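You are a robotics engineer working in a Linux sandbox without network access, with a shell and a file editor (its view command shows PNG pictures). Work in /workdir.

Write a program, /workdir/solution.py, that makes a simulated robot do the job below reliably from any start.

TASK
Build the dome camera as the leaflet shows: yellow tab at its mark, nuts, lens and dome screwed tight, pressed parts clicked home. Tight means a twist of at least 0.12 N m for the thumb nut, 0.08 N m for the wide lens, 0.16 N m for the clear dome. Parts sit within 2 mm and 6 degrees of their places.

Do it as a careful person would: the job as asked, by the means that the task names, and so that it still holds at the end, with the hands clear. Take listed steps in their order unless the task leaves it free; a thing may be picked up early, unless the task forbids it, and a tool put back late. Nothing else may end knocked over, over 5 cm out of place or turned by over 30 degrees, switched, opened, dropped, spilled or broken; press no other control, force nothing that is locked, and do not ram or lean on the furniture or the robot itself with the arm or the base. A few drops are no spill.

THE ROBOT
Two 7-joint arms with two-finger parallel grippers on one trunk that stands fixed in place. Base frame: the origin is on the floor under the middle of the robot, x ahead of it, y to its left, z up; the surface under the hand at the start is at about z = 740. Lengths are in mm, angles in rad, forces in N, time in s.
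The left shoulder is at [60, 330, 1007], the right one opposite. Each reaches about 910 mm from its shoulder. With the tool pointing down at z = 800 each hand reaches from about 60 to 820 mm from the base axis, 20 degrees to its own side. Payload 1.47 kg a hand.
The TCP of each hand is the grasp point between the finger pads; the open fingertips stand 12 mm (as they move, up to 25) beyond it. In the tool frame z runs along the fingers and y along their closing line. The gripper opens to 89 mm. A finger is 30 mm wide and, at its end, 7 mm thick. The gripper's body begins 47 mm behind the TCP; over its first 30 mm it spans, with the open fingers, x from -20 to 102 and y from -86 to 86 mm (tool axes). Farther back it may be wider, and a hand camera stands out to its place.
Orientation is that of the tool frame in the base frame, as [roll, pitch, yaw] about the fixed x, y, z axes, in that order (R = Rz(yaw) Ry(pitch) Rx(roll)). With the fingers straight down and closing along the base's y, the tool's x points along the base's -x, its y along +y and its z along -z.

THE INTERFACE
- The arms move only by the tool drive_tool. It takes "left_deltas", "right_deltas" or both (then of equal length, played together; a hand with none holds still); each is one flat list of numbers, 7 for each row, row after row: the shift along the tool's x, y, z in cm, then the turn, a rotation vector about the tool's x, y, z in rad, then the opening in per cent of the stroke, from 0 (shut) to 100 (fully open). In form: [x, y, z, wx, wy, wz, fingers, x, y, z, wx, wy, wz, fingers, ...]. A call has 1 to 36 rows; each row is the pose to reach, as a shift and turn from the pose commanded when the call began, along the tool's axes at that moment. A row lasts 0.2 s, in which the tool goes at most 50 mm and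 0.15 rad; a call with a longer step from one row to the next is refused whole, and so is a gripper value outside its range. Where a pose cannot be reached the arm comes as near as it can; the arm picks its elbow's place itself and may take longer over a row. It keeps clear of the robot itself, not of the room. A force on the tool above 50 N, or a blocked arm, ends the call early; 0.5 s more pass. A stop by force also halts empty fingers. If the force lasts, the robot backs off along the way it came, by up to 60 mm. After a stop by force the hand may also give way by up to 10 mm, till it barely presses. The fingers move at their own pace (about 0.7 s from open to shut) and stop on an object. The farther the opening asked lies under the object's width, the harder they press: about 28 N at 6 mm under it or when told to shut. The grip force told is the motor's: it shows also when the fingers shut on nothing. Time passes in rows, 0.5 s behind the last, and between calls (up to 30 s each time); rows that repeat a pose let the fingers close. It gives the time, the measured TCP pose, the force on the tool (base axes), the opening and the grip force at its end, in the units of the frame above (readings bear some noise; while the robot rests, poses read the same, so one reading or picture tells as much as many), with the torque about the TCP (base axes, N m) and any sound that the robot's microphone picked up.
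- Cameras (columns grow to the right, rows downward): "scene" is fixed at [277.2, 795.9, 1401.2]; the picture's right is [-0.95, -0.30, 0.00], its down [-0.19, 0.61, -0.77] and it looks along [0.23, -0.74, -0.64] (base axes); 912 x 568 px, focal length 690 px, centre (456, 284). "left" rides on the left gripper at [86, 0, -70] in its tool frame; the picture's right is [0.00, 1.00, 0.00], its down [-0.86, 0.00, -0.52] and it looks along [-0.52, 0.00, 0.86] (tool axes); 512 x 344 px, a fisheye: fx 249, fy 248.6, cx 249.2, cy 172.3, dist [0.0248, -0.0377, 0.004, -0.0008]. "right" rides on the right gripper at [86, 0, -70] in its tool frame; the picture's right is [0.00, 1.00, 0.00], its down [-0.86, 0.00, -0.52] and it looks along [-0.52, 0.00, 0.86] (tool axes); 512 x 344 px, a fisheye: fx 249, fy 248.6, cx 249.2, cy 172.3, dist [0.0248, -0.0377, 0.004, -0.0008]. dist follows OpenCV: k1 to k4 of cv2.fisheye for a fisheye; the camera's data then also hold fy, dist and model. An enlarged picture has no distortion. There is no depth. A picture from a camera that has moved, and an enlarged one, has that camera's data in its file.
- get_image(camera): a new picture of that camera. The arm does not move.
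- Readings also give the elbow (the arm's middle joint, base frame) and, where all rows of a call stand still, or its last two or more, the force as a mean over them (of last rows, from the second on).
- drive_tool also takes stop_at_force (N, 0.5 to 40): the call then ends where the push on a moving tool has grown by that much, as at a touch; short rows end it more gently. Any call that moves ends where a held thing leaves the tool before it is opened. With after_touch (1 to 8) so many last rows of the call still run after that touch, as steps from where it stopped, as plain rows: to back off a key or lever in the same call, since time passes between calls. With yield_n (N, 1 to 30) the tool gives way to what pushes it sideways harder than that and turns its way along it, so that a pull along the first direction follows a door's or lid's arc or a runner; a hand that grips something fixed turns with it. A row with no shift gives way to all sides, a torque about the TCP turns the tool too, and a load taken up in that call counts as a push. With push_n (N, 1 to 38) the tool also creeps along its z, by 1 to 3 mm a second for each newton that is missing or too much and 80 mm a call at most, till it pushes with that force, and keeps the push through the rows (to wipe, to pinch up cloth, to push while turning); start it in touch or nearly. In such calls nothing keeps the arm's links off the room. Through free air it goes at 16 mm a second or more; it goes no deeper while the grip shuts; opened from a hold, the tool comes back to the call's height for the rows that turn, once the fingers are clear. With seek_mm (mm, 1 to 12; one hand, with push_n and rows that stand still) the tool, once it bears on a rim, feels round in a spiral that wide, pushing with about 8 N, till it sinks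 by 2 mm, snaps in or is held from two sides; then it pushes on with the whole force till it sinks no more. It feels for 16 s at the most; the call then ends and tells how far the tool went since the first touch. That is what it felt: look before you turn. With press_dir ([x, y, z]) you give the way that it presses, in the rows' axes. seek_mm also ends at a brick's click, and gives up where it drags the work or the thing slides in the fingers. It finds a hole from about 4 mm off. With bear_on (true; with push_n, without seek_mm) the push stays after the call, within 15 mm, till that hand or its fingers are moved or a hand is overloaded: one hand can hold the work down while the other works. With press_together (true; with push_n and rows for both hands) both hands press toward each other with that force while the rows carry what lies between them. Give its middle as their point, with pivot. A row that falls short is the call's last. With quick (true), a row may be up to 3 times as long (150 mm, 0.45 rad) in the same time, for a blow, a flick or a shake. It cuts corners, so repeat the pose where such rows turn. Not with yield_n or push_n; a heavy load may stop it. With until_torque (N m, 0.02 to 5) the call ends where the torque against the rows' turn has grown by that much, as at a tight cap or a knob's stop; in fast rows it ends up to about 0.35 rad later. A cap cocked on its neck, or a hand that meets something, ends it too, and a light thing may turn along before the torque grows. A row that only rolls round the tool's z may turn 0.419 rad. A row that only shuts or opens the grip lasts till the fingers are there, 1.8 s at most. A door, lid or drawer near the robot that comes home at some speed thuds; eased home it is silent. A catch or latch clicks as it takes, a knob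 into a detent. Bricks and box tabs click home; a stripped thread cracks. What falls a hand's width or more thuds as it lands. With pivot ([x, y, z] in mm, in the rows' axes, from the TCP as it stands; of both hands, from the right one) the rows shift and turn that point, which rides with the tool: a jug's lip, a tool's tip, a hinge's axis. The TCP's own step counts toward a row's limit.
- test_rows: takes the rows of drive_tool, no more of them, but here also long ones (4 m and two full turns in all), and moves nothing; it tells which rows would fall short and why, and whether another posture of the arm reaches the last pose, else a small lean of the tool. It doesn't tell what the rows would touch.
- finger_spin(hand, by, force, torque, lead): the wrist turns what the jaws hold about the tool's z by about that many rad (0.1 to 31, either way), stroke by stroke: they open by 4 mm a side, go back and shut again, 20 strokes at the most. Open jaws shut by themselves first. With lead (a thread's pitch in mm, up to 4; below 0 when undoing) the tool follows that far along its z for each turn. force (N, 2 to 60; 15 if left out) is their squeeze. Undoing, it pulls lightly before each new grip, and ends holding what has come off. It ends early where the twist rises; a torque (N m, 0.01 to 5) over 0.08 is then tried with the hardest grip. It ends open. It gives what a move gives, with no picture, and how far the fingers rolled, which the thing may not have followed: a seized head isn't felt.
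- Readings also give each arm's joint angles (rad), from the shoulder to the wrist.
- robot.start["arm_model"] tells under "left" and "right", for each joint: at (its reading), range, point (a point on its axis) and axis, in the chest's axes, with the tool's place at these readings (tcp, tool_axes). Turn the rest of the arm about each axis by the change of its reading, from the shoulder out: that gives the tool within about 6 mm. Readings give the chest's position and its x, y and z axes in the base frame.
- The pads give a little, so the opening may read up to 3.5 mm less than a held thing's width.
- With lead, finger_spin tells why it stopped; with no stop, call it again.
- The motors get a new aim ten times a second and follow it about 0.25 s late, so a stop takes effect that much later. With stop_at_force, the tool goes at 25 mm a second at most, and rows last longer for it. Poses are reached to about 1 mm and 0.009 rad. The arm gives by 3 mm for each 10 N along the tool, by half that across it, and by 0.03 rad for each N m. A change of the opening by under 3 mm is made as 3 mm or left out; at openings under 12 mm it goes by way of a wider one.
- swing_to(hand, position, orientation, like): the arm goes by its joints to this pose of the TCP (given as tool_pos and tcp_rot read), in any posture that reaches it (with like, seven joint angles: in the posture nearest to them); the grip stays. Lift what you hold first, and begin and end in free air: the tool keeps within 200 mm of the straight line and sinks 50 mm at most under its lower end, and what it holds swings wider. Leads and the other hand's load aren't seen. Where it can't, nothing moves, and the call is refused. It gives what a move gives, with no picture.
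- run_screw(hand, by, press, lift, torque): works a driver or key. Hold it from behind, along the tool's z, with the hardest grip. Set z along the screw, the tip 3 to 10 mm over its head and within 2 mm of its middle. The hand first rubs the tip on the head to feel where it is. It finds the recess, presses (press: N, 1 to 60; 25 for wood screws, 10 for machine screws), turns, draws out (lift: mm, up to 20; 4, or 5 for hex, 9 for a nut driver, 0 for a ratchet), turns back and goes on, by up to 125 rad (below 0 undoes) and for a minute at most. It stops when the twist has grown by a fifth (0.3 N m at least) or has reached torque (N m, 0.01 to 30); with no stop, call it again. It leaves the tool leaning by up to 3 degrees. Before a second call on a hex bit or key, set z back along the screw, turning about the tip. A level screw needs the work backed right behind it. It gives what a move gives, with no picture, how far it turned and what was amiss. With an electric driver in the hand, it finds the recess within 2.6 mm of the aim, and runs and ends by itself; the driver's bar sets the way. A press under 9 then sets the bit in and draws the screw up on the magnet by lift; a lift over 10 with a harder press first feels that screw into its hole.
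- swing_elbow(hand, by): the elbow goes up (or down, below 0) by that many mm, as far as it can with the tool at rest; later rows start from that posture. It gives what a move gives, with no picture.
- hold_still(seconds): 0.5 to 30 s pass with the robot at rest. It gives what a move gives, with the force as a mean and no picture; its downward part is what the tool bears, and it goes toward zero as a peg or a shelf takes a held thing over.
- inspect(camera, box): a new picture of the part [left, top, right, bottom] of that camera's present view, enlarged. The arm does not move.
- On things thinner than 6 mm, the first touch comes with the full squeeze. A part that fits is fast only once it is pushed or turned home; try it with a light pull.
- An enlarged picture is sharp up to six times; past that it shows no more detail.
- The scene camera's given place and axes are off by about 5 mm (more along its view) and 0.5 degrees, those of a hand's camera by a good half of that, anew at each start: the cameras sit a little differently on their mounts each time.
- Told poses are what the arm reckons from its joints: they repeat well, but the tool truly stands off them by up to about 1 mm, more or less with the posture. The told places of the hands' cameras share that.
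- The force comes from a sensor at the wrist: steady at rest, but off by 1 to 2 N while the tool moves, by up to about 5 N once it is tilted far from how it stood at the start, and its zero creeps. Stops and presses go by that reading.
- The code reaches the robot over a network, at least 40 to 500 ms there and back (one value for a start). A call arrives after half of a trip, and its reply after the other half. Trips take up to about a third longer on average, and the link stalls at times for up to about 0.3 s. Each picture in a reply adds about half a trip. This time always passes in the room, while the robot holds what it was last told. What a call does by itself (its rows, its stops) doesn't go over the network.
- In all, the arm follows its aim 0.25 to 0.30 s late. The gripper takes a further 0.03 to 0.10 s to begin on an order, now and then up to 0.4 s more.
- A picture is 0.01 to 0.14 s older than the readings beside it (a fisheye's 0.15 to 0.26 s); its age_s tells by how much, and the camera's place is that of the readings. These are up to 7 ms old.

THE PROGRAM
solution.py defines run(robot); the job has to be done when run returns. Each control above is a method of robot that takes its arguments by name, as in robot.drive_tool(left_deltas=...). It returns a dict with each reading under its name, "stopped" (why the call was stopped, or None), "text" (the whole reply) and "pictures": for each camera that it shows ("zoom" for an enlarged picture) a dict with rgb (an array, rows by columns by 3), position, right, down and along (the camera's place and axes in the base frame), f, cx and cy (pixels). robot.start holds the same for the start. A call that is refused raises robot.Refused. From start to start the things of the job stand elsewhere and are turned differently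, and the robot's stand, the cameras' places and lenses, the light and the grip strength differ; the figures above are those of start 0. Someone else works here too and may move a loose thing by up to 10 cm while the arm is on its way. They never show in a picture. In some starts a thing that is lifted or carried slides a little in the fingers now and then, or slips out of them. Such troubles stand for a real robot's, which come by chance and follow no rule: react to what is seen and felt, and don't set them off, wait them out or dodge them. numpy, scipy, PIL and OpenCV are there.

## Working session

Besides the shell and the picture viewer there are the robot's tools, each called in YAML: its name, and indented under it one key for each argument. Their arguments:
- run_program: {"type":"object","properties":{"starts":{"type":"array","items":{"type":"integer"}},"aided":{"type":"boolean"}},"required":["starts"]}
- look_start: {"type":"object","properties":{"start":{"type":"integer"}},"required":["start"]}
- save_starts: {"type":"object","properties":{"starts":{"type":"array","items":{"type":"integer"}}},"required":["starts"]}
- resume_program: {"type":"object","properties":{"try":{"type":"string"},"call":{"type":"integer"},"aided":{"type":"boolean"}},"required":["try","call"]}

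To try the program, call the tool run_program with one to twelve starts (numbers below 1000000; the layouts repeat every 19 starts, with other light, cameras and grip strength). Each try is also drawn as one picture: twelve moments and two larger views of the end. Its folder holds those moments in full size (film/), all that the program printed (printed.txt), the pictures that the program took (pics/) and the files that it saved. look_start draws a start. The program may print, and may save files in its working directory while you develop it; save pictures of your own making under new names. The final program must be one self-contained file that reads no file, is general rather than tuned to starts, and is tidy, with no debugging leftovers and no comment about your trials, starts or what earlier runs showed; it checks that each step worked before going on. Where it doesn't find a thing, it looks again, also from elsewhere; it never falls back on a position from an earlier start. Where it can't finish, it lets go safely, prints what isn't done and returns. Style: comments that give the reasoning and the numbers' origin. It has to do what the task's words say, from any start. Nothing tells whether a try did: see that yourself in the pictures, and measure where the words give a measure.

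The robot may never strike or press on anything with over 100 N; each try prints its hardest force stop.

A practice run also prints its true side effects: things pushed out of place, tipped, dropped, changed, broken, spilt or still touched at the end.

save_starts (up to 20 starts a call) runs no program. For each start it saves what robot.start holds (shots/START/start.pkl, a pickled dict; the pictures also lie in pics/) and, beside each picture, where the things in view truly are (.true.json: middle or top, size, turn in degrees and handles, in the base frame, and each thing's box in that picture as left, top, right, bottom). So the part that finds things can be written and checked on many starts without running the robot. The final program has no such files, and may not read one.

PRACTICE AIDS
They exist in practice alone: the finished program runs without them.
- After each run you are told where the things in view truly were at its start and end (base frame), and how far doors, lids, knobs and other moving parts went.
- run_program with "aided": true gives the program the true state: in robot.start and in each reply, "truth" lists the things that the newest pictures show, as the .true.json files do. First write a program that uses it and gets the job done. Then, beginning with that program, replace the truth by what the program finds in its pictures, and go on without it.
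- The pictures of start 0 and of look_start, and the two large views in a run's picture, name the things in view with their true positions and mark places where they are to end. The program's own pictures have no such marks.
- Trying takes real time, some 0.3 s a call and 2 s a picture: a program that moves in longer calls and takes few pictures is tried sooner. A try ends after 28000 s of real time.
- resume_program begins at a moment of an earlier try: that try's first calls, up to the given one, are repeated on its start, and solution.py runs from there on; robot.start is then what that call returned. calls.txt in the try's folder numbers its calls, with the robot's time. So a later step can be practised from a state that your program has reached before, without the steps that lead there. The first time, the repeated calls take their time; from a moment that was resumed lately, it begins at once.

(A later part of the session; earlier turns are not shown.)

View /workdir/tmp/a.png

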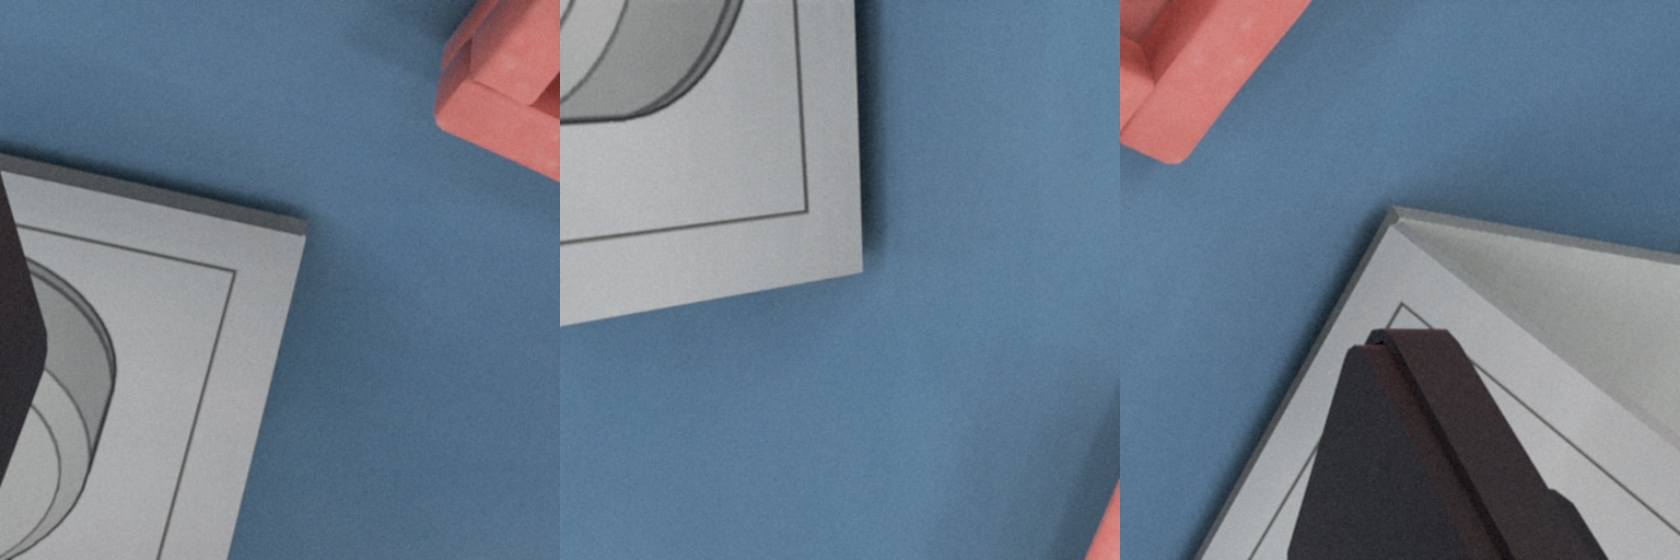

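```bash
cd /workdir && wc -l src/*.py && cat mk.sh && cat src/a_head.py src/b_geom.py
```

```text
    12 src/a_head.py
   351 src/b_geom.py
   181 src/c_shapes.py
   341 src/d_hand.py
   251 src/e_find.py
   249 src/f_bench.py
   662 src/g_job.py
  2047 total
#!/bin/sh
cd /workdir
cat src/[a-y]*.py "$@" > /workdir/solution.py
python3 -m py_compile solution.py
"""Builds the dome camera in the twelve steps of its leaflet."""
import contextlib
import copy
import math
import re
from collections import namedtuple

import cv2
import numpy as np
from scipy.optimize import least_squares
from scipy.spatial.transform import Rotation

# ----------------------------------------------------------------------------------------------
# Frames and pictures
# ----------------------------------------------------------------------------------------------
UP = np.array([0.0, 0.0, 1.0])
DOWN = np.diag([-1.0, 1.0, -1.0])  # the axes of a tool that points down, or of a part stood on its head


def unit(v):
    return v / np.maximum(np.linalg.norm(v, axis=-1, keepdims=True), 1e-12)


def wrap(angle):
    return (angle + math.pi) % math.tau - math.pi


def heading(v):
    return math.atan2(v[1], v[0])


def level(angle):
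    return np.array([math.cos(angle), math.sin(angle), 0.0])


def apart(a, b):
    """Distance seen from above."""
    return math.hypot(a[0] - b[0], a[1] - b[1])


def turn(rotvec):
    return cv2.Rodrigues(np.asarray(rotvec, float))[0]


def turn_of(matrix):
    return Rotation.from_matrix(matrix).as_rotvec()


class Pose:
    """A place and a set of axes; `a * b` is b given in a's frame."""

    def __init__(self, at=(0, 0, 0), axes=None):
        self.at = np.array(at, float)
        self.axes = np.eye(3) if axes is None else axes

    @classmethod
    def upright(cls, at, yaw=0.0):
        return cls(at, turn(yaw * UP))

    def __mul__(self, other):
        return Pose(self.outer(other.at), self.axes @ other.axes)

    def inverse(self):
        return Pose(-self.at @ self.axes, self.axes.T)

    def outer(self, points):
        return np.asarray(points, float) @ self.axes.T + self.at

    def inner(self, points):
        return (np.asarray(points, float) - self.at) @ self.axes

    def shifted(self, by):
        return Pose(self.at + by, self.axes)

    def at_height(self, z):
        return Pose((*self.at[:2], z), self.axes)

    def swung(self, point, angle):
        """This pose turned about the upright line through a point."""
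        spin = turn(angle * UP)
        return Pose(point + spin @ (self.at - point), spin @ self.axes)

    @property
    def yaw(self):
        return heading(self.axes[:, 0])

    @property
    def lean(self):
        return math.acos(min(1.0, abs(self.axes[2, 2])))


class View:
    """An enlarged (undistorted) picture with the pose of its camera."""

    def __init__(self, picture, camera, blinds=()):
        self.rgb = picture["rgb"]
        self.f = picture["f"]
        self.centre = np.array([picture["cx"], picture["cy"]])
        self.camera = camera
        self.blinds = list(blinds)
        self._smooth = {}

    @property
    def eye(self):
        return self.camera.at

    def project(self, points):
        q = self.camera.inner(points)
        return self.centre + self.f * q[..., :2] / np.maximum(q[..., 2:], 1.0)

    def on_level(self, pixels, z):
        q = (np.asarray(pixels, float) - self.centre) / self.f
        ray = np.concatenate([q, np.ones_like(q[..., :1])], -1) @ self.camera.axes.T
        return self.eye + ray * (z - self.eye[2]) / ray[..., 2:]

    def px_per_mm(self, point):
        return self.f / self.camera.inner(point)[2]

    def holds(self, pixels, margin=3):
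        limit = np.array(self.rgb.shape[1::-1]) - 1 - margin
        return ((pixels >= margin) & (pixels <= limit)).all(-1)

    def colours(self, pixels, blur=1.0):
        """The smoothed picture at an array of pixel places (rows x columns x 2)."""
        if blur not in self._smooth:
            self._smooth[blur] = cv2.GaussianBlur(self.rgb.astype(np.float32), (0, 0), blur)
        return cv2.remap(self._smooth[blur], pixels.astype(np.float32), None, cv2.INTER_LINEAR,
                         borderMode=cv2.BORDER_REPLICATE)

    def behind(self, blinds):
        """The same picture, with more things known to stand in the way."""
        view = copy.copy(self)
        view.blinds, view._smooth = [*self.blinds, *blinds], {}
        return view

    def sees(self, points, blinds=()):
        clear = self.holds(self.project(points))
        for blind in [*self.blinds, *blinds]:
            clear &= ~blind.hides(self.eye, points)
        return clear


def _span(start, step, low, high):
    """The stretch of t over which start + t * step lies between low and high."""
    step = np.where(np.abs(step) < 1e-9, 1e-9, step)
    a, b = (low - start) / step, (high - start) / step
    return np.minimum(a, b), np.maximum(a, b)


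def _outside(excess):
    return np.linalg.norm(np.maximum(excess, 0), axis=-1) + np.minimum(excess.max(-1), 0)


class Box(namedtuple("Box", "pose low high")):
    def hides(self, eye, points):
        start = self.pose.inner(eye)
        enter, leave = _span(start, self.pose.inner(points) - start, np.array(self.low), np.array(self.high))
        return np.maximum(enter.max(-1), 0) < np.minimum(leave.min(-1), 0.995)

    def distance(self, points):
        """How far points are from the box; below zero inside it."""
        q = self.pose.inner(points)
        return _outside(np.maximum(self.low - q, q - self.high))


class Drum(namedtuple("Drum", "pose radius low high")):
    def hides(self, eye, points):
        start = self.pose.inner(eye)
        step = self.pose.inner(points) - start
        enter, leave = _span(start[2], step[..., 2], self.low, self.high)
        a = np.maximum((step[..., :2] ** 2).sum(-1), 1e-9)
        b = step[..., :2] @ start[:2]
        root = np.sqrt(np.maximum(b * b - a * (start[:2] @ start[:2] - self.radius ** 2), 0))
        enter, leave = np.maximum(enter, (-b - root) / a), np.minimum(leave, (-b + root) / a)
        return np.maximum(enter, 0) < np.minimum(leave, 0.995)

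    def distance(self, points):
        q = self.pose.inner(points)
        return _outside(np.stack([np.hypot(q[..., 0], q[..., 1]) - self.radius,
                                  np.maximum(self.low - q[..., 2], q[..., 2] - self.high)], -1))


# ----------------------------------------------------------------------------------------------
# Fitting the outline of a known shape to a picture
# ----------------------------------------------------------------------------------------------
# Each kind of edge gives points on it, its direction there and the side that counts as outside,
# all in the shape's own frame. `sign` is +1 where that side is the brighter one, -1 where it is
# the darker one and 0 where this depends on what lies behind.
class Rim(namedtuple("Rim", "radius z arc sign at", defaults=((-180, 180), 0, (0, 0)))):
    """A level circle; its arc counts in degrees from the side that faces the camera."""

    def points(self, eye):
        first, last = np.radians(self.arc)
        count = int(np.clip(8 * (last - first) * self.radius ** 0.3, 8, 70))
        angle = heading(eye[:2] - self.at) + first + (last - first) * (np.arange(count) + 0.5) / count
        out = np.stack([np.cos(angle), np.sin(angle), 0 * angle], 1)
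        return out * self.radius + (*self.at, self.z), np.cross(UP, out), out


class Flanks(namedtuple("Flanks", "radius low high sign at", defaults=(0, (0, 0)))):
    """The two straight edges that an upright cylinder shows."""

    def points(self, eye):
        to_eye = eye[:2] - self.at
        half = math.acos(min(1.0, self.radius / np.linalg.norm(to_eye)))
        count = 10 if half > 1.0 else 0
        out = np.repeat([level(heading(to_eye) + half), level(heading(to_eye) - half)], count, 0)
        z = np.tile(np.linspace(self.low, self.high, count), 2)
        return out * self.radius + (*self.at, 0) + np.outer(z, UP), np.tile(UP, (2 * count, 1)), out


class Line(namedtuple("Line", "start end out sign", defaults=(0,))):
    def points(self, eye):
        along = np.subtract(self.end, self.start)
        count = 12
        return (np.linspace(self.start, self.end, count), np.tile(unit(along), (count, 1)),
                np.tile(np.array(self.out, float), (count, 1)))


def polygon(corners, z, sign=0, trim=0.15):
    """The sides of a level polygon, without their rounded ends."""
    corners = np.array([(x, y, z) for x, y in corners], float)
    lines = []
    for a, b in zip(corners, np.roll(corners, -1, 0)):
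        out = unit(np.cross(b - a, UP))
        out *= np.sign(out @ (a - corners.mean(0)))
        lines.append(Line(a + trim * (b - a), b - trim * (b - a), out, sign))
    return lines


Shape = namedtuple("Shape", "edges bulk", defaults=((),))  # bulk: (x, y, radius, low, high) drums
Marks = namedtuple("Marks", "points pixels normals signs groups")
Fit = namedtuple("Fit", "pose support count")


def bulk_of(shape, pose, margin=0.0):
    return [Drum(pose * Pose((x, y, 0)), radius + margin, low - margin, high + margin)
            for x, y, radius, low, high in shape.bulk]


def outline(view, shape, pose):
    """The points of a shape's edges that this picture can show."""
    eye = pose.inner(view.eye)
    pieces = [edge.points(eye) for edge in shape.edges]
    points, along, out = (np.concatenate(p) for p in zip(*pieces))
    groups = np.repeat(np.arange(len(pieces)), [len(p[0]) for p in pieces])
    keep = view.sees(pose.outer(points), bulk_of(shape, pose, -0.4))
    points, along, out, groups = points[keep], along[keep], out[keep], groups[keep]
    pixels = view.project(pose.outer(points))
    normals = unit(view.project(pose.outer(points + 0.1 * along)) - pixels)[:, ::-1] * (1, -1)
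    normals *= np.sign(((view.project(pose.outer(points + 0.1 * out)) - pixels) * normals).sum(1))[:, None]
    return Marks(points, pixels, normals, np.array([e.sign for e in shape.edges])[groups], groups)


def contrast(step, signs):
    """How strong a colour step is, given which way its brightness has to go."""
    size = np.linalg.norm(step, axis=-1)
    return np.where(signs * step.sum(-1) < 0, 0.0, size)


def edge_score(view, marks, shifts, blur):
    """How well the outline lies on edges for each of some shifts in the picture (0 to 1)."""
    if not len(marks.points):
        return np.zeros(len(shifts))
    places = marks.pixels[:, None] + shifts[None]
    across = blur * marks.normals[:, None]
    step = view.colours(places + across, blur) - view.colours(places - across, blur)
    aside = across[..., ::-1] * (1, -1)
    slant = np.linalg.norm(view.colours(places + aside, blur) - view.colours(places - aside, blur), axis=-1)
    size = np.maximum(contrast(step, marks.signs[:, None]) - slant, 0)
    return (size / (size + 10)).mean(0)


def disc(radius, pace):
    """The points of a square grid that lie on a disc."""
    grid = np.arange(-math.ceil(radius / pace), math.ceil(radius / pace) + 1) * pace
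    points = np.stack(np.meshgrid(grid, grid), -1).reshape(-1, 2)
    return points[np.linalg.norm(points, axis=1) <= radius + pace]


def slide_onto(view, shape, pose, reach):
    """Shifts a shape, at its height and by up to `reach` mm, to where its outline fits best."""
    for _ in range(2):
        marks = outline(view, shape, pose)
        if len(marks.points) < 12:
            return pose
        middle = pose.outer(marks.points.mean(0))
        span = reach * view.px_per_mm(middle)
        pace = max(1.0, round(span / 10) / 2)
        shifts = disc(span, pace)
        best = shifts[np.argmax(edge_score(view, marks, shifts, max(1.0, 0.6 * pace)))]
        pose = pose.shifted(view.on_level(view.project(middle) + best, middle[2]) - middle)
        reach = max(0.8, 0.25 * reach)
    return pose


def best_of(view, shape, poses):
    """Of some poses, that at which a shape's outline fits best, to about half a millimetre."""
    blur = max(1.0, round(0.6 * view.px_per_mm(poses[0].at)) / 2)
    return max(poses, key=lambda p: edge_score(view, outline(view, shape, p), np.zeros((1, 2)), blur)[0])


def turn_onto(view, shape, pose, reach):
    """Turns an upright shape, by up to `reach` rad, to where its outline fits best."""
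    return best_of(view, shape, [pose.swung(pose.at, angle) for angle in np.arange(-reach, reach + 0.01, 0.02)])


def trace(view, marks, window):
    """For each point, how far off (px, along its normal) the edge lies, and how strong it is."""
    offsets = np.arange(-math.ceil(2 * window) - 2, math.ceil(2 * window) + 3) / 2
    colours = view.colours(marks.pixels[:, None] + offsets[None, :, None] * marks.normals[:, None])
    size = contrast(colours[:, 2:] - colours[:, :-2], marks.signs[:, None])
    a, b, c = size[:, :-2], size[:, 1:-1], size[:, 2:]
    offsets = offsets[2:-2]
    # Of several edges in the window, a near one wins over a somewhat stronger far one.
    merit = np.where((b >= a) & (b >= c), b, 0) * np.exp(-0.7 * (offsets / window) ** 2)
    row, best = np.arange(len(b)), merit.argmax(1)
    a, b, c = a[row, best], b[row, best], c[row, best]
    fine = 0.25 * (a - c) / np.minimum(a - 2 * b + c, -1e-6)
    return offsets[best] + np.clip(fine, -0.25, 0.25), np.where(merit[row, best] > 0, b, 0)


def settle(sights, pose, slack, windows=(1.0, 0.6, 0.4, 0.4), prior=None):
    """Least-squares fit of one pose to the edges near the outlines of some (view, shape) pairs.

    `slack` says how far the pose may plausibly lie from `prior` (by default the pose given): mm
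    along and rad about the frame's axes. The support is the share of the outline found on an edge.
    """
    prior = prior or pose
    slack = np.array(slack, float)

    def moved(x):
        return Pose(prior.at + x[:3] * slack[:3], turn(x[3:] * slack[3:]) @ prior.axes)

    def misses(x):
        pose = moved(x)
        return np.concatenate([((view.project(pose.outer(marks.points)) - found) * marks.normals).sum(1) / scale
                               for view, marks, found, scale in traced])

    x = np.r_[pose.at - prior.at, turn_of(pose.axes @ prior.axes.T)] / slack
    for window in windows:
        traced, size, pixel = [], [], []
        for view, shape in sights:
            marks = outline(view, shape, moved(x))
            if len(marks.points):
                scale = view.px_per_mm(moved(x).outer(marks.points.mean(0)))
                offset, strength = trace(view, marks, max(window * scale, 1.5))
                traced.append((view, marks, marks.pixels + offset[:, None] * marks.normals, scale))
                size += list(strength)
                pixel += [1 / scale] * len(strength)
        if len(size) < 12:
            return Fit(moved(x), 0.0, 0)
        size, pixel = np.array(size), np.array(pixel)
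        # Neighbouring points share their errors, so each counts as good to 0.25 mm only.
        weight = np.where(size > 1.5, size / (size + 4), 0) / 0.25
        spread = np.maximum(0.25 * window, 0.5 * pixel)
        for _ in range(4):
            miss = misses(x)
            slope = np.stack([misses(x + 1e-3 * e) - miss for e in np.eye(6)], 1) / 1e-3
            trust = weight ** 2 / (1 + (miss / spread) ** 2)
            x = x - np.linalg.solve(slope.T @ (slope * trust[:, None]) + np.eye(6), slope.T @ (trust * miss) + x)
    on_edge = (size > 1.5) & (np.abs(misses(x)) < np.maximum(0.2, pixel))
    return Fit(moved(x), float(on_edge.mean()), len(on_edge))
```

```bash
cd /workdir && cat src/c_shapes.py src/d_hand.py
```

```text
# ----------------------------------------------------------------------------------------------
# The kit. Sizes in mm, measured in enlarged pictures of the parts; z counts from a part's foot.
# ----------------------------------------------------------------------------------------------
class Paint(namedtuple("Paint", "tint spread")):
    """A colour as the logarithms of red over green, of blue over green and of the brightness."""

    def likeness(self, tints):
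        return 1 / (1 + (((tints - np.float32(self.tint)) / np.float32(self.spread)) ** 2).sum(-1) ** 2)


# Read from pictures of the bench. The table's and the trays' paints take in their shadows too.
RED = Paint((0.59, -0.06, 4.92), (0.22, 0.2, 1.2))
BLUE = Paint((-0.28, 0.2, 4.68), (0.14, 0.13, 0.9))
WHITE = Paint((-0.02, 0.02, 5.35), (0.16, 0.16, 0.55))
CREAM = Paint((0.02, -0.08, 5.35), (0.16, 0.12, 0.35))
GREY = Paint((0.0, 0.04, 4.7), (0.22, 0.14, 0.45))
SLATE = Paint((-0.01, 0.03, 4.3), (0.2, 0.14, 0.35))
BLACK = Paint((0.05, 0.03, 3.85), (0.4, 0.18, 0.6))
CLEAR = Paint((0.08, 0.02, 4.95), (0.25, 0.13, 0.4))
GOLD = Paint((0.21, -0.8, 4.9), (0.2, 0.42, 0.7))
ORANGE = Paint((0.57, -0.5, 4.85), (0.25, 0.25, 0.6))
GREEN = Paint((-0.26, -0.16, 4.5), (0.24, 0.2, 0.8))
ROYAL = Paint((-0.32, 0.48, 4.8), (0.25, 0.2, 0.6))
GROUND = (RED, BLUE)


def rectangle(x, y, half_x, half_y):
    return [(x - half_x, y - half_y), (x + half_x, y - half_y), (x + half_x, y + half_y), (x - half_x, y + half_y)]


def arc(radius, degrees):
    return [radius * level(angle)[:2] for angle in np.radians(degrees)]


def circle(x, y, z, radius, count=16):
    return np.array([(x, y, z) + radius * level(a) for a in np.arange(count) * math.tau / count])


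def patch(x, y, z, half_x, half_y):
    return np.array([(x + half_x * u, y + half_y * v, z) for u in (-1, -0.5, 0, 0.5, 1) for v in (-1, 0, 1)])


class Kind:
    """A kind of part in one of its postures, with what tells it from the others.

    body: (radius, top) or (radius, top, x, y) drums that take in the whole part.
    zones: (inner radius, outer radius, z, paints) of rings on its upper side.
    marks: (points, paint) of patches that show which way it is turned.
    sides: (radius, low, high) of the cylinders of a part that can topple, the widest first.
    part: the same part in the posture in which it is built in, if this is another one.
    """

    def __init__(self, name, shape, body, zones, marks=(), sides=(), count=1, part=None):
        self.name, self.shape, self.zones, self.marks, self.sides, self.count = name, shape, zones, marks, sides, count
        self.body = [(*drum, 0, 0)[:4] for drum in body]
        self.radius = max(radius + math.hypot(x, y) for radius, _, x, y in self.body)
        self.height = max(drum[1] for drum in self.body)
        self.part = part or self

    def drums(self, pose, margin=0.0):
        return [Drum(pose * Pose((x, y, 0)), radius + margin, -margin, top + margin) for radius, top, x, y in self.body]

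    def middle(self, pose):
        return pose.outer(self.height / 2 * UP)

    def resting(self, point, yaw, lean):
        """The pose in which the part rests on a point's level, its middle over that point, leaning toward `yaw`."""
        axes = turn(yaw * UP) @ turn((0, lean, 0))
        rise = self.radius * math.sin(lean) + self.height / 2 * math.cos(lean)
        return Pose(point + rise * UP - self.height / 2 * axes[:, 2], axes)

    @property
    def round_shape(self):
        """The edges that stay as they are when the part turns about its axis."""
        edges = [edge for radius, low, high in self.sides for edge in
                 (Rim(radius - 0.2, low + 0.1), Rim(radius - 0.2, high - 0.1), Flanks(radius, low + 1, high - 1))]
        if edges:
            return Shape(edges, [(0, 0, *side) for side in self.sides])
        return self.shape._replace(edges=[e for e in self.shape.edges if not isinstance(e, Line) and not any(e.at)])


NEAR, FAR = (-80, 80), (110, 250)
STUDS = [(0.0, 37.5), (-29.55, -23.1), (29.55, -23.1)]
STUD_TOP = 24.5
WHITE_SOCKET, ORANGE_SOCKET, SLOT = (-31.2, 16.9), (31.2, 16.9), (0, -35.5)
# The board's glare can pass for its white socket, so the black slot and the yellow mark count too.
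BOARD_MARKS = [(circle(*ORANGE_SOCKET, 7, 8.4), ORANGE), (circle(*WHITE_SOCKET, 7, 7.4), WHITE),
               (patch(*SLOT, 7, 12, 5.4)[np.arange(15) % 3 != 1], BLACK),
               (np.array([(x, y, 29.6) for x, y in arc(14.5, (190, 195, 200, 205, 210))]), GOLD)]

BASE = Kind(
    "base",
    Shape([Rim(55.46, 3.3, NEAR, -1), Rim(51.8, 9.85, (130, 230), -1), Rim(50.22, 9.7, (125, 235), 1),
           *polygon([(0, -46.3), (-6.1, -35.8), (6.1, -35.8)], 3.5),
           *[Rim(1.57, STUD_TOP, at=s) for s in STUDS], *[Flanks(2.4, 16, 23, at=s) for s in STUDS]]),
    [(56, 4), (52, 10), *[(2.4, STUD_TOP, *s) for s in STUDS]],
    [(0, 30, 3.5, [WHITE]), (30, 55, 3.5, [WHITE, GREY])], [(circle(0, -39.3, 3.5, 2), ORANGE)])
SLEEVE = Kind(
    "spacer sleeve", Shape([Rim(6.41, 10.35), Rim(2.84, 9.7, FAR, 1), Rim(6.58, -0.1, (-60, 60))]),
    [(6.5, 10.5)], [(3.8, 5.4, 10.4, [CREAM]), (0, 1.6, 9, [GREY, SLATE, BLACK, *GROUND])],
    sides=[(6.5, 0, 10.4)], count=3)
BOARD = Kind(
    "board",
    Shape([Rim(47.37, 1.72), *[Rim(3.07, 1.93, at=s) for s in STUDS], Rim(15.85, 29.57, FAR), Rim(13.17, 25.8, FAR, -1),
           Rim(8.35, 6.97, FAR, -1, WHITE_SOCKET), Rim(9.17, 6.95, FAR, 0, ORANGE_SOCKET)], [(0, 0, 16.5, 1.6, 25)]),
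    [(47.5, 2), (16, 29.6), (8.4, 7, *WHITE_SOCKET), (9.2, 7, *ORANGE_SOCKET),
     *[(6, 7, x, SLOT[1]) for x in (-8, 0, 8)]],
    [(24, 45, 1.7, [GREEN]), (0, 11, 26, [WHITE])], BOARD_MARKS)
NUT = Kind(
    "thumb nut", Shape([Rim(2.9, 11.2, sign=1), Rim(7.5, 10.85, FAR), Rim(7.8, 3.0, (-60, 60))]),
    [(7.6, 11.5)], [(4, 6.8, 11.5, [GOLD])], sides=[(7.5, 3.3, 11.3), (4.9, 0, 3.3)], count=3)
# The card has a label on each face. It is built in on its edge and comes lying flat, with that edge to +y.
CARD = Kind(
    "radio card",
    Shape([*polygon(rectangle(0, 0, 10.85, 2.8), 13.1),
           *[Line((-6, y, z), (6, y, z), (0, 0, out), -1) for y in (-3.3, 3.3) for z, out in ((5.3, -1), (11.2, 1))],
           *[Line((-8, 3 * s, -0.4), (8, 3 * s, -0.4), (0, s, 0)) for s in (-1, 1)]],
          [(x, 0, 3.1, 0, 12.9) for x in (-7.5, -3.75, 0, 3.75, 7.5)]),
    [(4.5, 14, x, 0) for x in (-7.5, 0, 7.5)], [(0, 2.5, 13.8, [ROYAL])],
    [(patch(0, 0, 13.8, 9, 1.2), ROYAL), (patch(0, 0, 0, 6, 1.5)[:, [0, 2, 1]] + (0, -3.3, 9), WHITE)])
FLAT_CARD = Kind(
    "radio card",
    Shape([*polygon(rectangle(0, -2.04, 7.87, 2.91), 6.6, -1), *polygon(rectangle(0, -0.1, 10.85, 6.78), 6.1),
           *polygon(rectangle(0, 0, 10.85, 6.97), 0.3)], [(-4, 0, 6.6, 0, 6), (4, 0, 6.6, 0, 6)]),
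    [(8.5, 6.6, x, 0) for x in (-4.4, 4.4)], [(0, 8, 6.5, [WHITE, ROYAL])],
    [(patch(0, -2, 6.6, 6, 1.5), WHITE), (patch(0, 4, 6.3, 8, 1.2), ROYAL)], part=CARD)
CAPSULE = Kind(
    "drying capsule",
    Shape([Rim(6.82, 12.6, FAR), Rim(6.83, 12.45, NEAR, -1), Rim(7.2, 0.25, (-60, 60)), Flanks(6.9, 3, 11)]),
    [(7, 13)], [(0, 6, 12.6, [ORANGE])], sides=[(7, 0, 12.8)])
MICROPHONE = Kind(
    "microphone", Shape([Rim(4.53, 13.43, sign=1), Rim(5.39, 13.26, FAR), Rim(5.94, 0.26, (-60, 60))]),
    [(5.9, 13.5)], [(0, 2.2, 13.4, [SLATE]), (2.2, 3.4, 13.4, [SLATE]), (4.6, 5.6, 13.4, [WHITE, GREY])],
    sides=[(5.9, 0, 13.4)])
MODULE = Kind(
    "night module",
    Shape([Rim(12.55, 0, (-50, 50)), Rim(12.47, 7.96, NEAR, 1), Rim(5.36, 19.93, at=(0, 5)),
           Rim(5.9, 19.9, FAR, at=(0, 5)), Rim(6.8, 19, (125, 235), 1, (0, -3.7)),
           *[Line((6.95 * s, -3, 18.8), (6.95 * s, 3, 18.8), (s, 0, 0)) for s in (-1, 1)],
           *polygon([*arc(12, (186.3, 200, 213.6)), *arc(13.75, (213.6, 200, 186.3))], 8.63)],
          [(0, -3, 7, 9, 18.5), (0, 3, 7, 9, 18.5)]),
    [(12.5, 8), (7, 19, 0, -3), (7, 20, 0, 3.5)], [(0, 10, 9, [BLACK, SLATE])],
    [(np.array([(x, y, 8.6) for x, y in arc(12.9, (190, 195, 200, 205, 210))]), GOLD)], sides=[(12.5, 0, 8)])
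IR_RING = Kind(
    "infrared ring",
    Shape([Rim(22.36, 1.38, (-110, 110)), Rim(16.53, 0.95, NEAR, 1), Rim(16.94, 7.92, NEAR), Rim(11.4, 14.77, NEAR),
           Rim(12.72, 13.73, FAR)], [(0, 0, 13, 0, 13)]),
    [(22.4, 3), (17, 8), (13, 15)], [(12, 15.5, 9, [BLACK, SLATE]), (18, 21.8, 1.5, [GREY, WHITE])])
LENS = Kind(
    "wide lens",
    Shape([Rim(14.8, 11.1, FAR, 1), Rim(14.98, -0.2, (-60, 60), 1), Rim(11.39, 12.45), Flanks(14.92, 1, 10, 1)]),
    [(15, 13)], [(0, 11, 11, [BLACK]), (11, 14, 11, [BLACK])])
SEAL = Kind(
    "light seal", Shape([Rim(18.31, 9.34), Rim(15.46, 9.17), Rim(18.4, -0.25, NEAR, 1)]),
    [(18.4, 10)], [(15.8, 18, 9.4, [GREY, SLATE]), (0, 10, 5, GROUND)])
HOUSING = Kind(
    "housing", Shape([Rim(55.54, 0, (-35, 35)), Rim(55.52, 25.48, (-120, 120)), Rim(25.13, 39.97, (-60, 60), 1)]),
    [(55.5, 26), (42, 30), (27.2, 41)], [(31, 53, 28, [WHITE]), (0, 15, 41, [BLACK, *GROUND])])
LINER = Kind(
    "dome liner", Shape([Rim(19.49, 22.36), Rim(26.22, 0.5, (-50, 50), 1), Rim(20.96, 23.0, (140, 220), 1)]),
    [(26.5, 14), (23, 24)], [(21, 24.5, 18, [BLACK, SLATE]), (0, 8, 12, [BLACK, *GROUND])])
DOME = Kind(
    "clear dome", Shape([Rim(29.59, 0, NEAR), Rim(27.38, 9.08), Rim(29.34, 9.0, FAR)]),
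    [(29.6, 9), (27.5, 32), (20, 46)], [(27.6, 29.2, 8, [CLEAR]), (10, 22, 9, GROUND)])
PARTS = [SLEEVE, BOARD, NUT, CARD, CAPSULE, MICROPHONE, MODULE, IR_RING, LENS, SEAL, HOUSING, LINER, DOME]

# The work as it looks with the board on (15 mm up) and with the housing on (4 mm up).
DECK = Kind(
    "base with its board",
    Shape([Rim(55.46, 3.3, (-60, 60), -1), Rim(47.37, 16.72), Rim(15.85, 44.57, FAR),
           Rim(8.35, 21.97, FAR, -1, WHITE_SOCKET), Rim(9.17, 21.95, FAR, 0, ORANGE_SOCKET),
           *polygon(rectangle(*SLOT, 13.35, 5.95), 22), *polygon(rectangle(*SLOT, 11.95, 4.7), 22, 1)],
          [(0, 0, 16.5, 16.6, 40)]),
    [(56, 4), (52, 10), (47.5, 17), (16, 44.6)], [(26, 45, 16.7, [GREEN]), (50, 55, 6, [WHITE, GREY])],
    [(points + 15 * UP, paint) for points, paint in BOARD_MARKS[:3]])
SHELL = Kind(
    "base with its housing",
    Shape([Rim(55.54, 4, (-35, 35)), Rim(55.52, 29.48, (-120, 120)), Rim(25.13, 43.97, (-60, 60), 1)]),
    [(55.5, 30), (42, 34), (27.2, 45)], [(31, 53, 32, [WHITE])])


# ----------------------------------------------------------------------------------------------
# A hand with its camera
# ----------------------------------------------------------------------------------------------
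STROKE = 88.7
MOUNT = Pose((86, 0, -70), turn((-0.4256, -0.4256, 1.528)))


class Trouble(Exception):
    """A step did not go as it has to."""


class ChangeOfPlan(Trouble):
    """A step has to begin anew, but where all things stand is still known."""


def tip_depth(gap):
    """How far the fingertips stand beyond the TCP: they swing on links 55 mm long."""
    return math.sqrt(55 ** 2 - (gap / 2 - 9) ** 2) - 29.6


def finger_edges(gap, all_of_them=True):
    """The fingers' outline in the tool frame, as the hand's own camera sees it against the table."""
    edges, tip = [], tip_depth(gap)
    for side in (-1, 1):
        def edge(a, b, out):
            ends = [(x, side * (gap / 2 + y), tip + z) for x, y, z in (a, b)]
            edges.append(Line(*ends, (0, side * out[0], out[1]), 1))

        edge((-9.5, 0, 0.06), (10.5, 0, 0.06), (-1, 0))
        edge((-14.82, 0, -6), (-14.82, 0, -31), (-1, 0))
        edge((15.55, 6.99, -4), (15.55, 6.99, -12), (1, 0))
        if all_of_them:
            edge((15.59, 3, -1.06), (15.59, 6, -1.06), (0, 1))
        if all_of_them and gap < 70:
            edge((7.45, 10.5, -9.99), (7.45, 13, -9.99), (0, 1))
            edge((7.45, 13.98, -16), (7.45, 13.98, -25), (1, 0))
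    return Shape(edges)


def finger_boxes(tool, gap, margin=0.0):
    """The room that the fingers take: a plate with the pad and, from 10 mm up, a rib behind it."""
    boxes, tip = [], tip_depth(gap)
    for side in (-1, 1):
        for half, thick, end in ((15.5, 7, tip), (8, 14, tip - 10)):
            low, high = sorted((side * (gap / 2 - margin), side * (gap / 2 + thick + margin)))
            boxes.append(Box(tool, (-half - margin, low, -47), (half + margin, high, end + margin)))
    return boxes


def hand_points(gap):
    """Points on the fingers, and on the gripper's body, its camera and the wrist (tool frame)."""
    tip, half = tip_depth(gap), max(60, 42 + gap / 2)
    plate, rib = (np.linspace(-15.5, 15.5, 7), (0, 7), (0, 7, 16, 30)), ((-8, 0, 8), (14,), (10, 20, 32))
    fingers = [(x, side * (gap / 2 + y), tip - z) for side in (-1, 1) for xs, ys, zs in (plate, rib)
               for x in xs for y in ys for z in zs]
    body = [*[(x, y, z) for x in (-22, 22) for y in np.linspace(-half, half, 7) for z in (-47, -77)],
            *[(-58, y, z) for y in (-18, 18) for z in (-85, -122)],
            *[(x, y, z) for x in (45, 75, 105) for y in (-25, 25) for z in (-47, -100)],
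            *np.concatenate([circle(0, 0, z, 48, 8) for z in (-120, -200, -280)])]
    return np.array(fingers), np.array(body)


def tool_axes(yaw, tilt=0.0):
    """Fingers down. At yaw 0 the camera is on the robot's side; a tilt swings the tips away from it."""
    return turn(yaw * UP) @ turn((0, -tilt, 0)) @ DOWN


def yaw_of(tool):
    return wrap(heading(tool.axes[:, 1]) - math.pi / 2)


class Link:
    """Passes calls on to the robot, keeps the newest readings and counts the clicks that it hears."""

    def __init__(self, robot):
        self.robot, self.reading, self.clicks = robot, robot.start, 0

    def call(self, name, **arguments):
        try:
            reply = getattr(self.robot, name)(**arguments)
        except self.robot.Refused as refusal:
            raise Trouble(f"a move was refused: {refusal}") from refusal
        self.clicks += bool(re.search(r"^heard:.*(snap|click)", reply["text"], re.MULTILINE))
        if "left_tool_pos" in reply:
            self.reading = reply
        return reply


class Arm:
    """An arm's joints, by the robot's own model. The trunk stands upright, so the chest's axes are the base's."""

    def __init__(self, model, chest):
        self.zero, self.limits = np.array(model["at"]), np.array(model["range"]).T
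        self.points, self.axes = np.add(model["point"], chest), unit(np.array(model["axis"]))
        axes = Rotation.from_matrix(np.transpose(model["tool_axes"])).as_matrix()
        self.home = Pose(np.add(model["tcp"], chest), axes)

    def tool(self, joints):
        pose = Pose()
        for point, axis, change in zip(self.points, self.axes, joints - self.zero):
            spin = turn(change * axis)
            pose = pose * Pose(point - spin @ point, spin)
        return pose * self.home

    def posture(self, tool, wrist):
        """The joint angles for a pose with the elbow up: upper arm and forearm (joints 3 and 5) rolled the least."""
        def misses(joints):
            miss = tool.inverse() * self.tool(joints)
            return np.r_[miss.at, 300 * turn_of(miss.axes), 2 * joints[2], 0.5 * joints[4]]

        guess = [self.axes[0, 2] * heading(tool.at - self.points[0]), 0.2, 0, 1.3, 0, 1.1, wrist]
        return np.clip(least_squares(misses, guess).x, *self.limits)


class Hand:
    def __init__(self, link, side):
        self.link, self.side = link, side
        self.outward = 1 if side == "left" else -1
        self.arm = Arm(link.reading["arm_model"][side], link.reading["chest position"])
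        self.shoulder = self.arm.points[0]
        self.optics = {key: link.reading["pictures"][side][key] for key in ("f", "fy", "cx", "cy", "dist")}
        self.mount = MOUNT
        self.opening = STROKE
        self.load = None

    def read(self, name):
        return np.array(self.link.reading[f"{self.side}_{name}"], float)

    @property
    def pose(self):
        return Pose(self.read("tool_pos"), Rotation.from_euler("xyz", self.read("tcp_rot")).as_matrix())

    @property
    def gap(self):
        return float(self.read("finger_gap"))

    def holds(self, width):
        """The pads give, so the opening reads up to 3.5 mm less than a held thing's width."""
        return max(1.2, width - 4.5) < self.gap < width + 2

    def twist(self, point):
        """The torque (N m) on the tool about the upright line through a point."""
        return self.read("torque")[2] + np.cross((self.pose.at - point) / 1000, self.read("ft_force"))[2]

    def azimuth(self, point):
        return heading(np.asarray(point) - self.shoulder)

    @property
    def wrist(self):
        """The last joint's angle; it ends at +-3.05 rad, where the camera passes under the forearm."""
        return float(self.read("joint angles")[6])

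    def wrist_at(self, tool):
        """About how the last joint stands at a pose, if the elbow is at its highest."""
        return wrap(self.outward * (yaw_of(tool) - self.azimuth(tool.at)) + math.pi)

    @property
    def slouch(self):
        """How far the last joint is turned to make up for an elbow that has wandered to one side."""
        return wrap(self.wrist - self.wrist_at(self.pose))

    def straighten(self, alone=True):
        """Rows let the elbow wander till a joint meets its end. This swings it back, if the hand is empty."""
        pose, joints = self.pose, self.read("joint angles")
        posture = self.arm.posture(pose, self.wrist - self.slouch)
        if self.load or np.abs(posture - joints).max() < 0.45:
            return
        # The tool strays from its place meanwhile, farthest halfway; if that is far, it is first lifted by as much.
        stray = np.linalg.norm(self.arm.tool((joints + posture) / 2).at - pose.at)
        if stray > 30 and pose.lean > 0.3 and not alone:
            # A leaning hand's wide swing could reach the other one.
            return
        if stray > 6:
            self.go(pose.shifted(stray * UP))
        with contextlib.suppress(Trouble):
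            self.link.call("swing_to", hand=self.side, position=self.read("tool_pos").tolist(),
                           orientation=self.read("tcp_rot").tolist(), like=posture.tolist())
        if stray > 6:
            self.go(pose)

    def effort(self, tool):
        """How ill a pose suits this arm: 0 at ease, about 100 at the end of its reach or of its wrist's turn."""
        out, along = level(self.azimuth(tool.at)), tool.axes[:, 2]
        # By the arm's model the wrist's middle lies 247 mm behind the TCP and 76 mm aside, and it stays
        # between 134 and 649 mm from the shoulder.
        wrist = tool.at - 247 * along - 76 * unit(out - (out @ along) * along) - self.shoulder
        # A lean is easiest outward, but at about 30 degrees it lines the hand up with the forearm, where it locks.
        askew = along[:2] - max(0.0, along @ out) * out[:2]
        excess = ((np.linalg.norm(wrist) - 600) / 5, (175 - wrist @ out) / 6, (abs(self.wrist_at(tool)) - 2.5) / 0.07,
                  np.linalg.norm(askew) / 0.15, (along @ out - 0.45) / 0.04, (-self.outward * tool.at[1] - 120) / 10)
        return float((np.maximum(excess, 0) ** 2).sum())

    def hanging(self, x, y, z):
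        """A pose with the fingers down and the camera on the robot's side, as far as the wrist allows."""
        return Pose((x, y, z), tool_axes(self.outward * max(0.0, self.outward * self.azimuth((x, y, z)) + 0.15)))

    def drive(self, poses, **options):
        """Plays rows through these poses; tells why the call ended early, if it did."""
        back, rows = self.pose.inverse(), []
        for pose in poses:
            step = back * pose
            rows += [*(step.at / 10), *turn_of(step.axes), 100 * min(1.0, self.opening / STROKE)]
        return self.link.call("drive_tool", **{f"{self.side}_deltas": [float(v) for v in rows]}, **options)["stopped"]

    def line(self, target, pace=45.0, start=None):
        """Poses along the straight way to a target, within a row's limits."""
        start = start or self.pose
        twist = turn_of(target.axes @ start.axes.T)
        count = max(1, math.ceil(max(np.linalg.norm(target.at - start.at) / pace, np.linalg.norm(twist) / 0.14)))
        return [Pose(start.at + (target.at - start.at) * s, turn(twist * s) @ start.axes)
                for s in np.arange(1, count + 1) / count]

    def go(self, target, pace=45.0, **options):
        return self.drive([*self.line(target, pace), target], **options)

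    def is_at(self, target, within=2.5):
        miss = self.pose.inverse() * target
        return np.linalg.norm(miss.at) < within and np.linalg.norm(turn_of(miss.axes)) < 0.03

    def settle_at(self, target, within=0.3):
        """Comes closer to a pose than one move does. The joints stick, so each try starts 2 mm above it."""
        for _ in range(3):
            if apart(self.pose.at, target.at) > within:
                self.drive([target.shifted(2 * UP), target, target])

    def lower(self, target, pace, enough=1.5, back=UP):
        """Goes down (against `back`) to a pose unless it meets something; tells how far short it stays."""
        # The force reads up to 2 N off in motion, so a stop that comes early is tried once more.
        for force in (4, 6):
            way = np.linalg.norm(target.at - self.pose.at)
            self.go(target, max(pace, way / 34), stop_at_force=force)
            short = (self.pose.at - target.at) @ back
            if short < enough:
                break
        return short

    def push(self, force):
        """The shift that presses straight down with a force: the arm gives 0.5 mm for each N, partly outward."""
        return -0.5 * force * (UP + 0.3 * level(self.azimuth(self.pose.at)))

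    def press(self, home, silent):
        """Presses down, harder step by step, and eases off; tells if the part under the fingertips went home.

        A part is home when it clicks, and a silent one when it bears 12 N with the tool at the height of `home`.
        The task's push fits take up to 45 N, and the robot stops at 50 N.
        """
        clicks, zero, pushed = self.link.clicks, self.read("ft_force"), np.zeros(3)
        self.lower(home.shifted(-3 * UP), 1.2, 7)
        for _ in range(18):
            force = self.read("ft_force") - zero
            done = self.link.clicks > clicks or (silent and force[2] > 12 and self.pose.at[2] < home.at[2] + 1.8)
            if done or force[2] > 46:
                break
            # Giving way to the side keeps the light work from sliding off under the push.
            step = self.push(0.9 * min(7.0, 47.5 - force[2])) + 0.2 * force * (1, 1, 0)
            stopped = self.drive([self.pose.shifted(share * step) for share in (0.5, 1, 1)])
            pushed = np.zeros(3) if stopped else pushed + step
        self.drive([self.pose.shifted(-share * pushed) for share in (0.5, 1, 1)])
        return done

    def travel(self, target, height, pace=45.0):
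        """Up to a height, across (turning the way that the wrist allows) and down; tells if it got there."""
        tries = 0
        for _ in range(8):
            start = self.pose
            way = apart(start.at, target.at)
            # The elbow finds a new place on a long way, so the wrist first keeps well off its ends.
            room = 3.0 - min(0.8, way / 300)
            wanted = self.wrist_at(target) + self.slouch
            swing = wrap(self.azimuth(target.at) - self.azimuth(start.at))
            whole = swing + self.outward * (wanted - self.wrist)
            spin = swing + self.outward * (np.clip(wanted, -room, room) - self.wrist)
            # A row's turn counts from the call's start, so a call goes only as far as half a turn takes it.
            share = 2.9 / max(2.9, abs(spin))
            last = share == 1 and abs(spin - whole) < 1e-6
            if not last and way < 3 and abs(spin) < 0.02:
                break
            lean = turn_of(start.axes.T @ turn(-whole * UP) @ target.axes)
            first, second = (np.array([*p.at[:2], max(height, p.at[2])]) for p in (start, target))
            rows = max(np.linalg.norm(second - first) / pace, (abs(spin) + np.linalg.norm(lean)) / 0.14, 1)
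            across = [Pose(first + s * (second - first), turn(s * spin * UP) @ start.axes @ turn(s * lean))
                      for s in np.linspace(0, share, math.ceil(share * rows) + 1)]
            poses = [*self.line(across[0], 0.6 * pace), *across[1:], across[-1]]
            if last:
                poses += [*self.line(target, 0.6 * pace, across[-1]), target]
            stopped = self.drive(poses[:36])
            if stopped:
                raise Trouble(f"the {self.side} hand was stopped on its way: {stopped}")
            tries += last and len(poses) <= 36
            if self.is_at(target) or tries == 2:
                break
        return self.is_at(target)

    def set_gap(self, opening):
        self.opening = opening
        self.drive([self.pose])

    def pixel(self, points):
        """Where points lie in the camera's whole (fisheye) picture."""
        q = (self.pose * self.mount).inner(points)
        off = np.arctan2(np.linalg.norm(q[..., :2], axis=-1, keepdims=True), q[..., 2:])
        off = off * np.polyval([*self.optics["dist"][::-1], 1], off ** 2)
        return unit(q[..., :2]) * off * (self.optics["f"], self.optics["fy"]) + (self.optics["cx"], self.optics["cy"])

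    def picture(self, box):
        return self.link.call("inspect", camera=self.side, box=[int(v) for v in box])["pictures"]["zoom"]

    def view(self, box):
        picture = self.picture(box)
        # The picture tells the hand's axes to one more digit than the readings do.
        axes = np.column_stack([picture[key] for key in ("right", "down", "along")]) @ MOUNT.axes.T
        tool = Pose(self.pose.at, Rotation.from_matrix(axes).as_matrix())
        view = View(picture, tool * self.mount, finger_boxes(tool, self.gap, 1.0))
        view.tool = tool
        return view

    def look(self, point, radius):
        """An enlarged picture of what lies within `radius` of a point."""
        distance = np.linalg.norm((self.pose * self.mount).at - point)
        half = np.clip(self.optics["f"] * math.atan2(radius, distance), 42, 171)
        middle = np.clip(self.pixel(point), half, np.array([512, 344]) - half)
        return self.view([*(middle - half), *(middle + half)])

    def calibrate(self):
        """Finds how the camera truly sits (some mm off its told place) from the hand's own fingers."""
        views = []
        for gap, half in ((STROKE, 135), (60, 100), (30, 65)):
            self.opening = gap
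            self.drive([self.pose] * 5)
            box = (249 - half, min(230 - half, 344 - 2 * half), 249 + half, min(230 + half, 344))
            views.append((View(self.picture(box), MOUNT), self.gap))
        mount, support = mount_from_fingers(views)
        if support > 0.55:
            self.mount = mount


def mount_from_fingers(views):
    slack = (4, 4, 4, 0.004, 0.004, 0.004)
    fit = settle([(view, finger_edges(gap, False)) for view, gap in views], Pose(), slack, (5, 4, 2.5, 1.5))
    fit = settle([(view, finger_edges(gap)) for view, gap in views], fit.pose, slack, (1.2, 0.8, 0.5), Pose())
    return fit.pose.inverse() * MOUNT, fit.support
```

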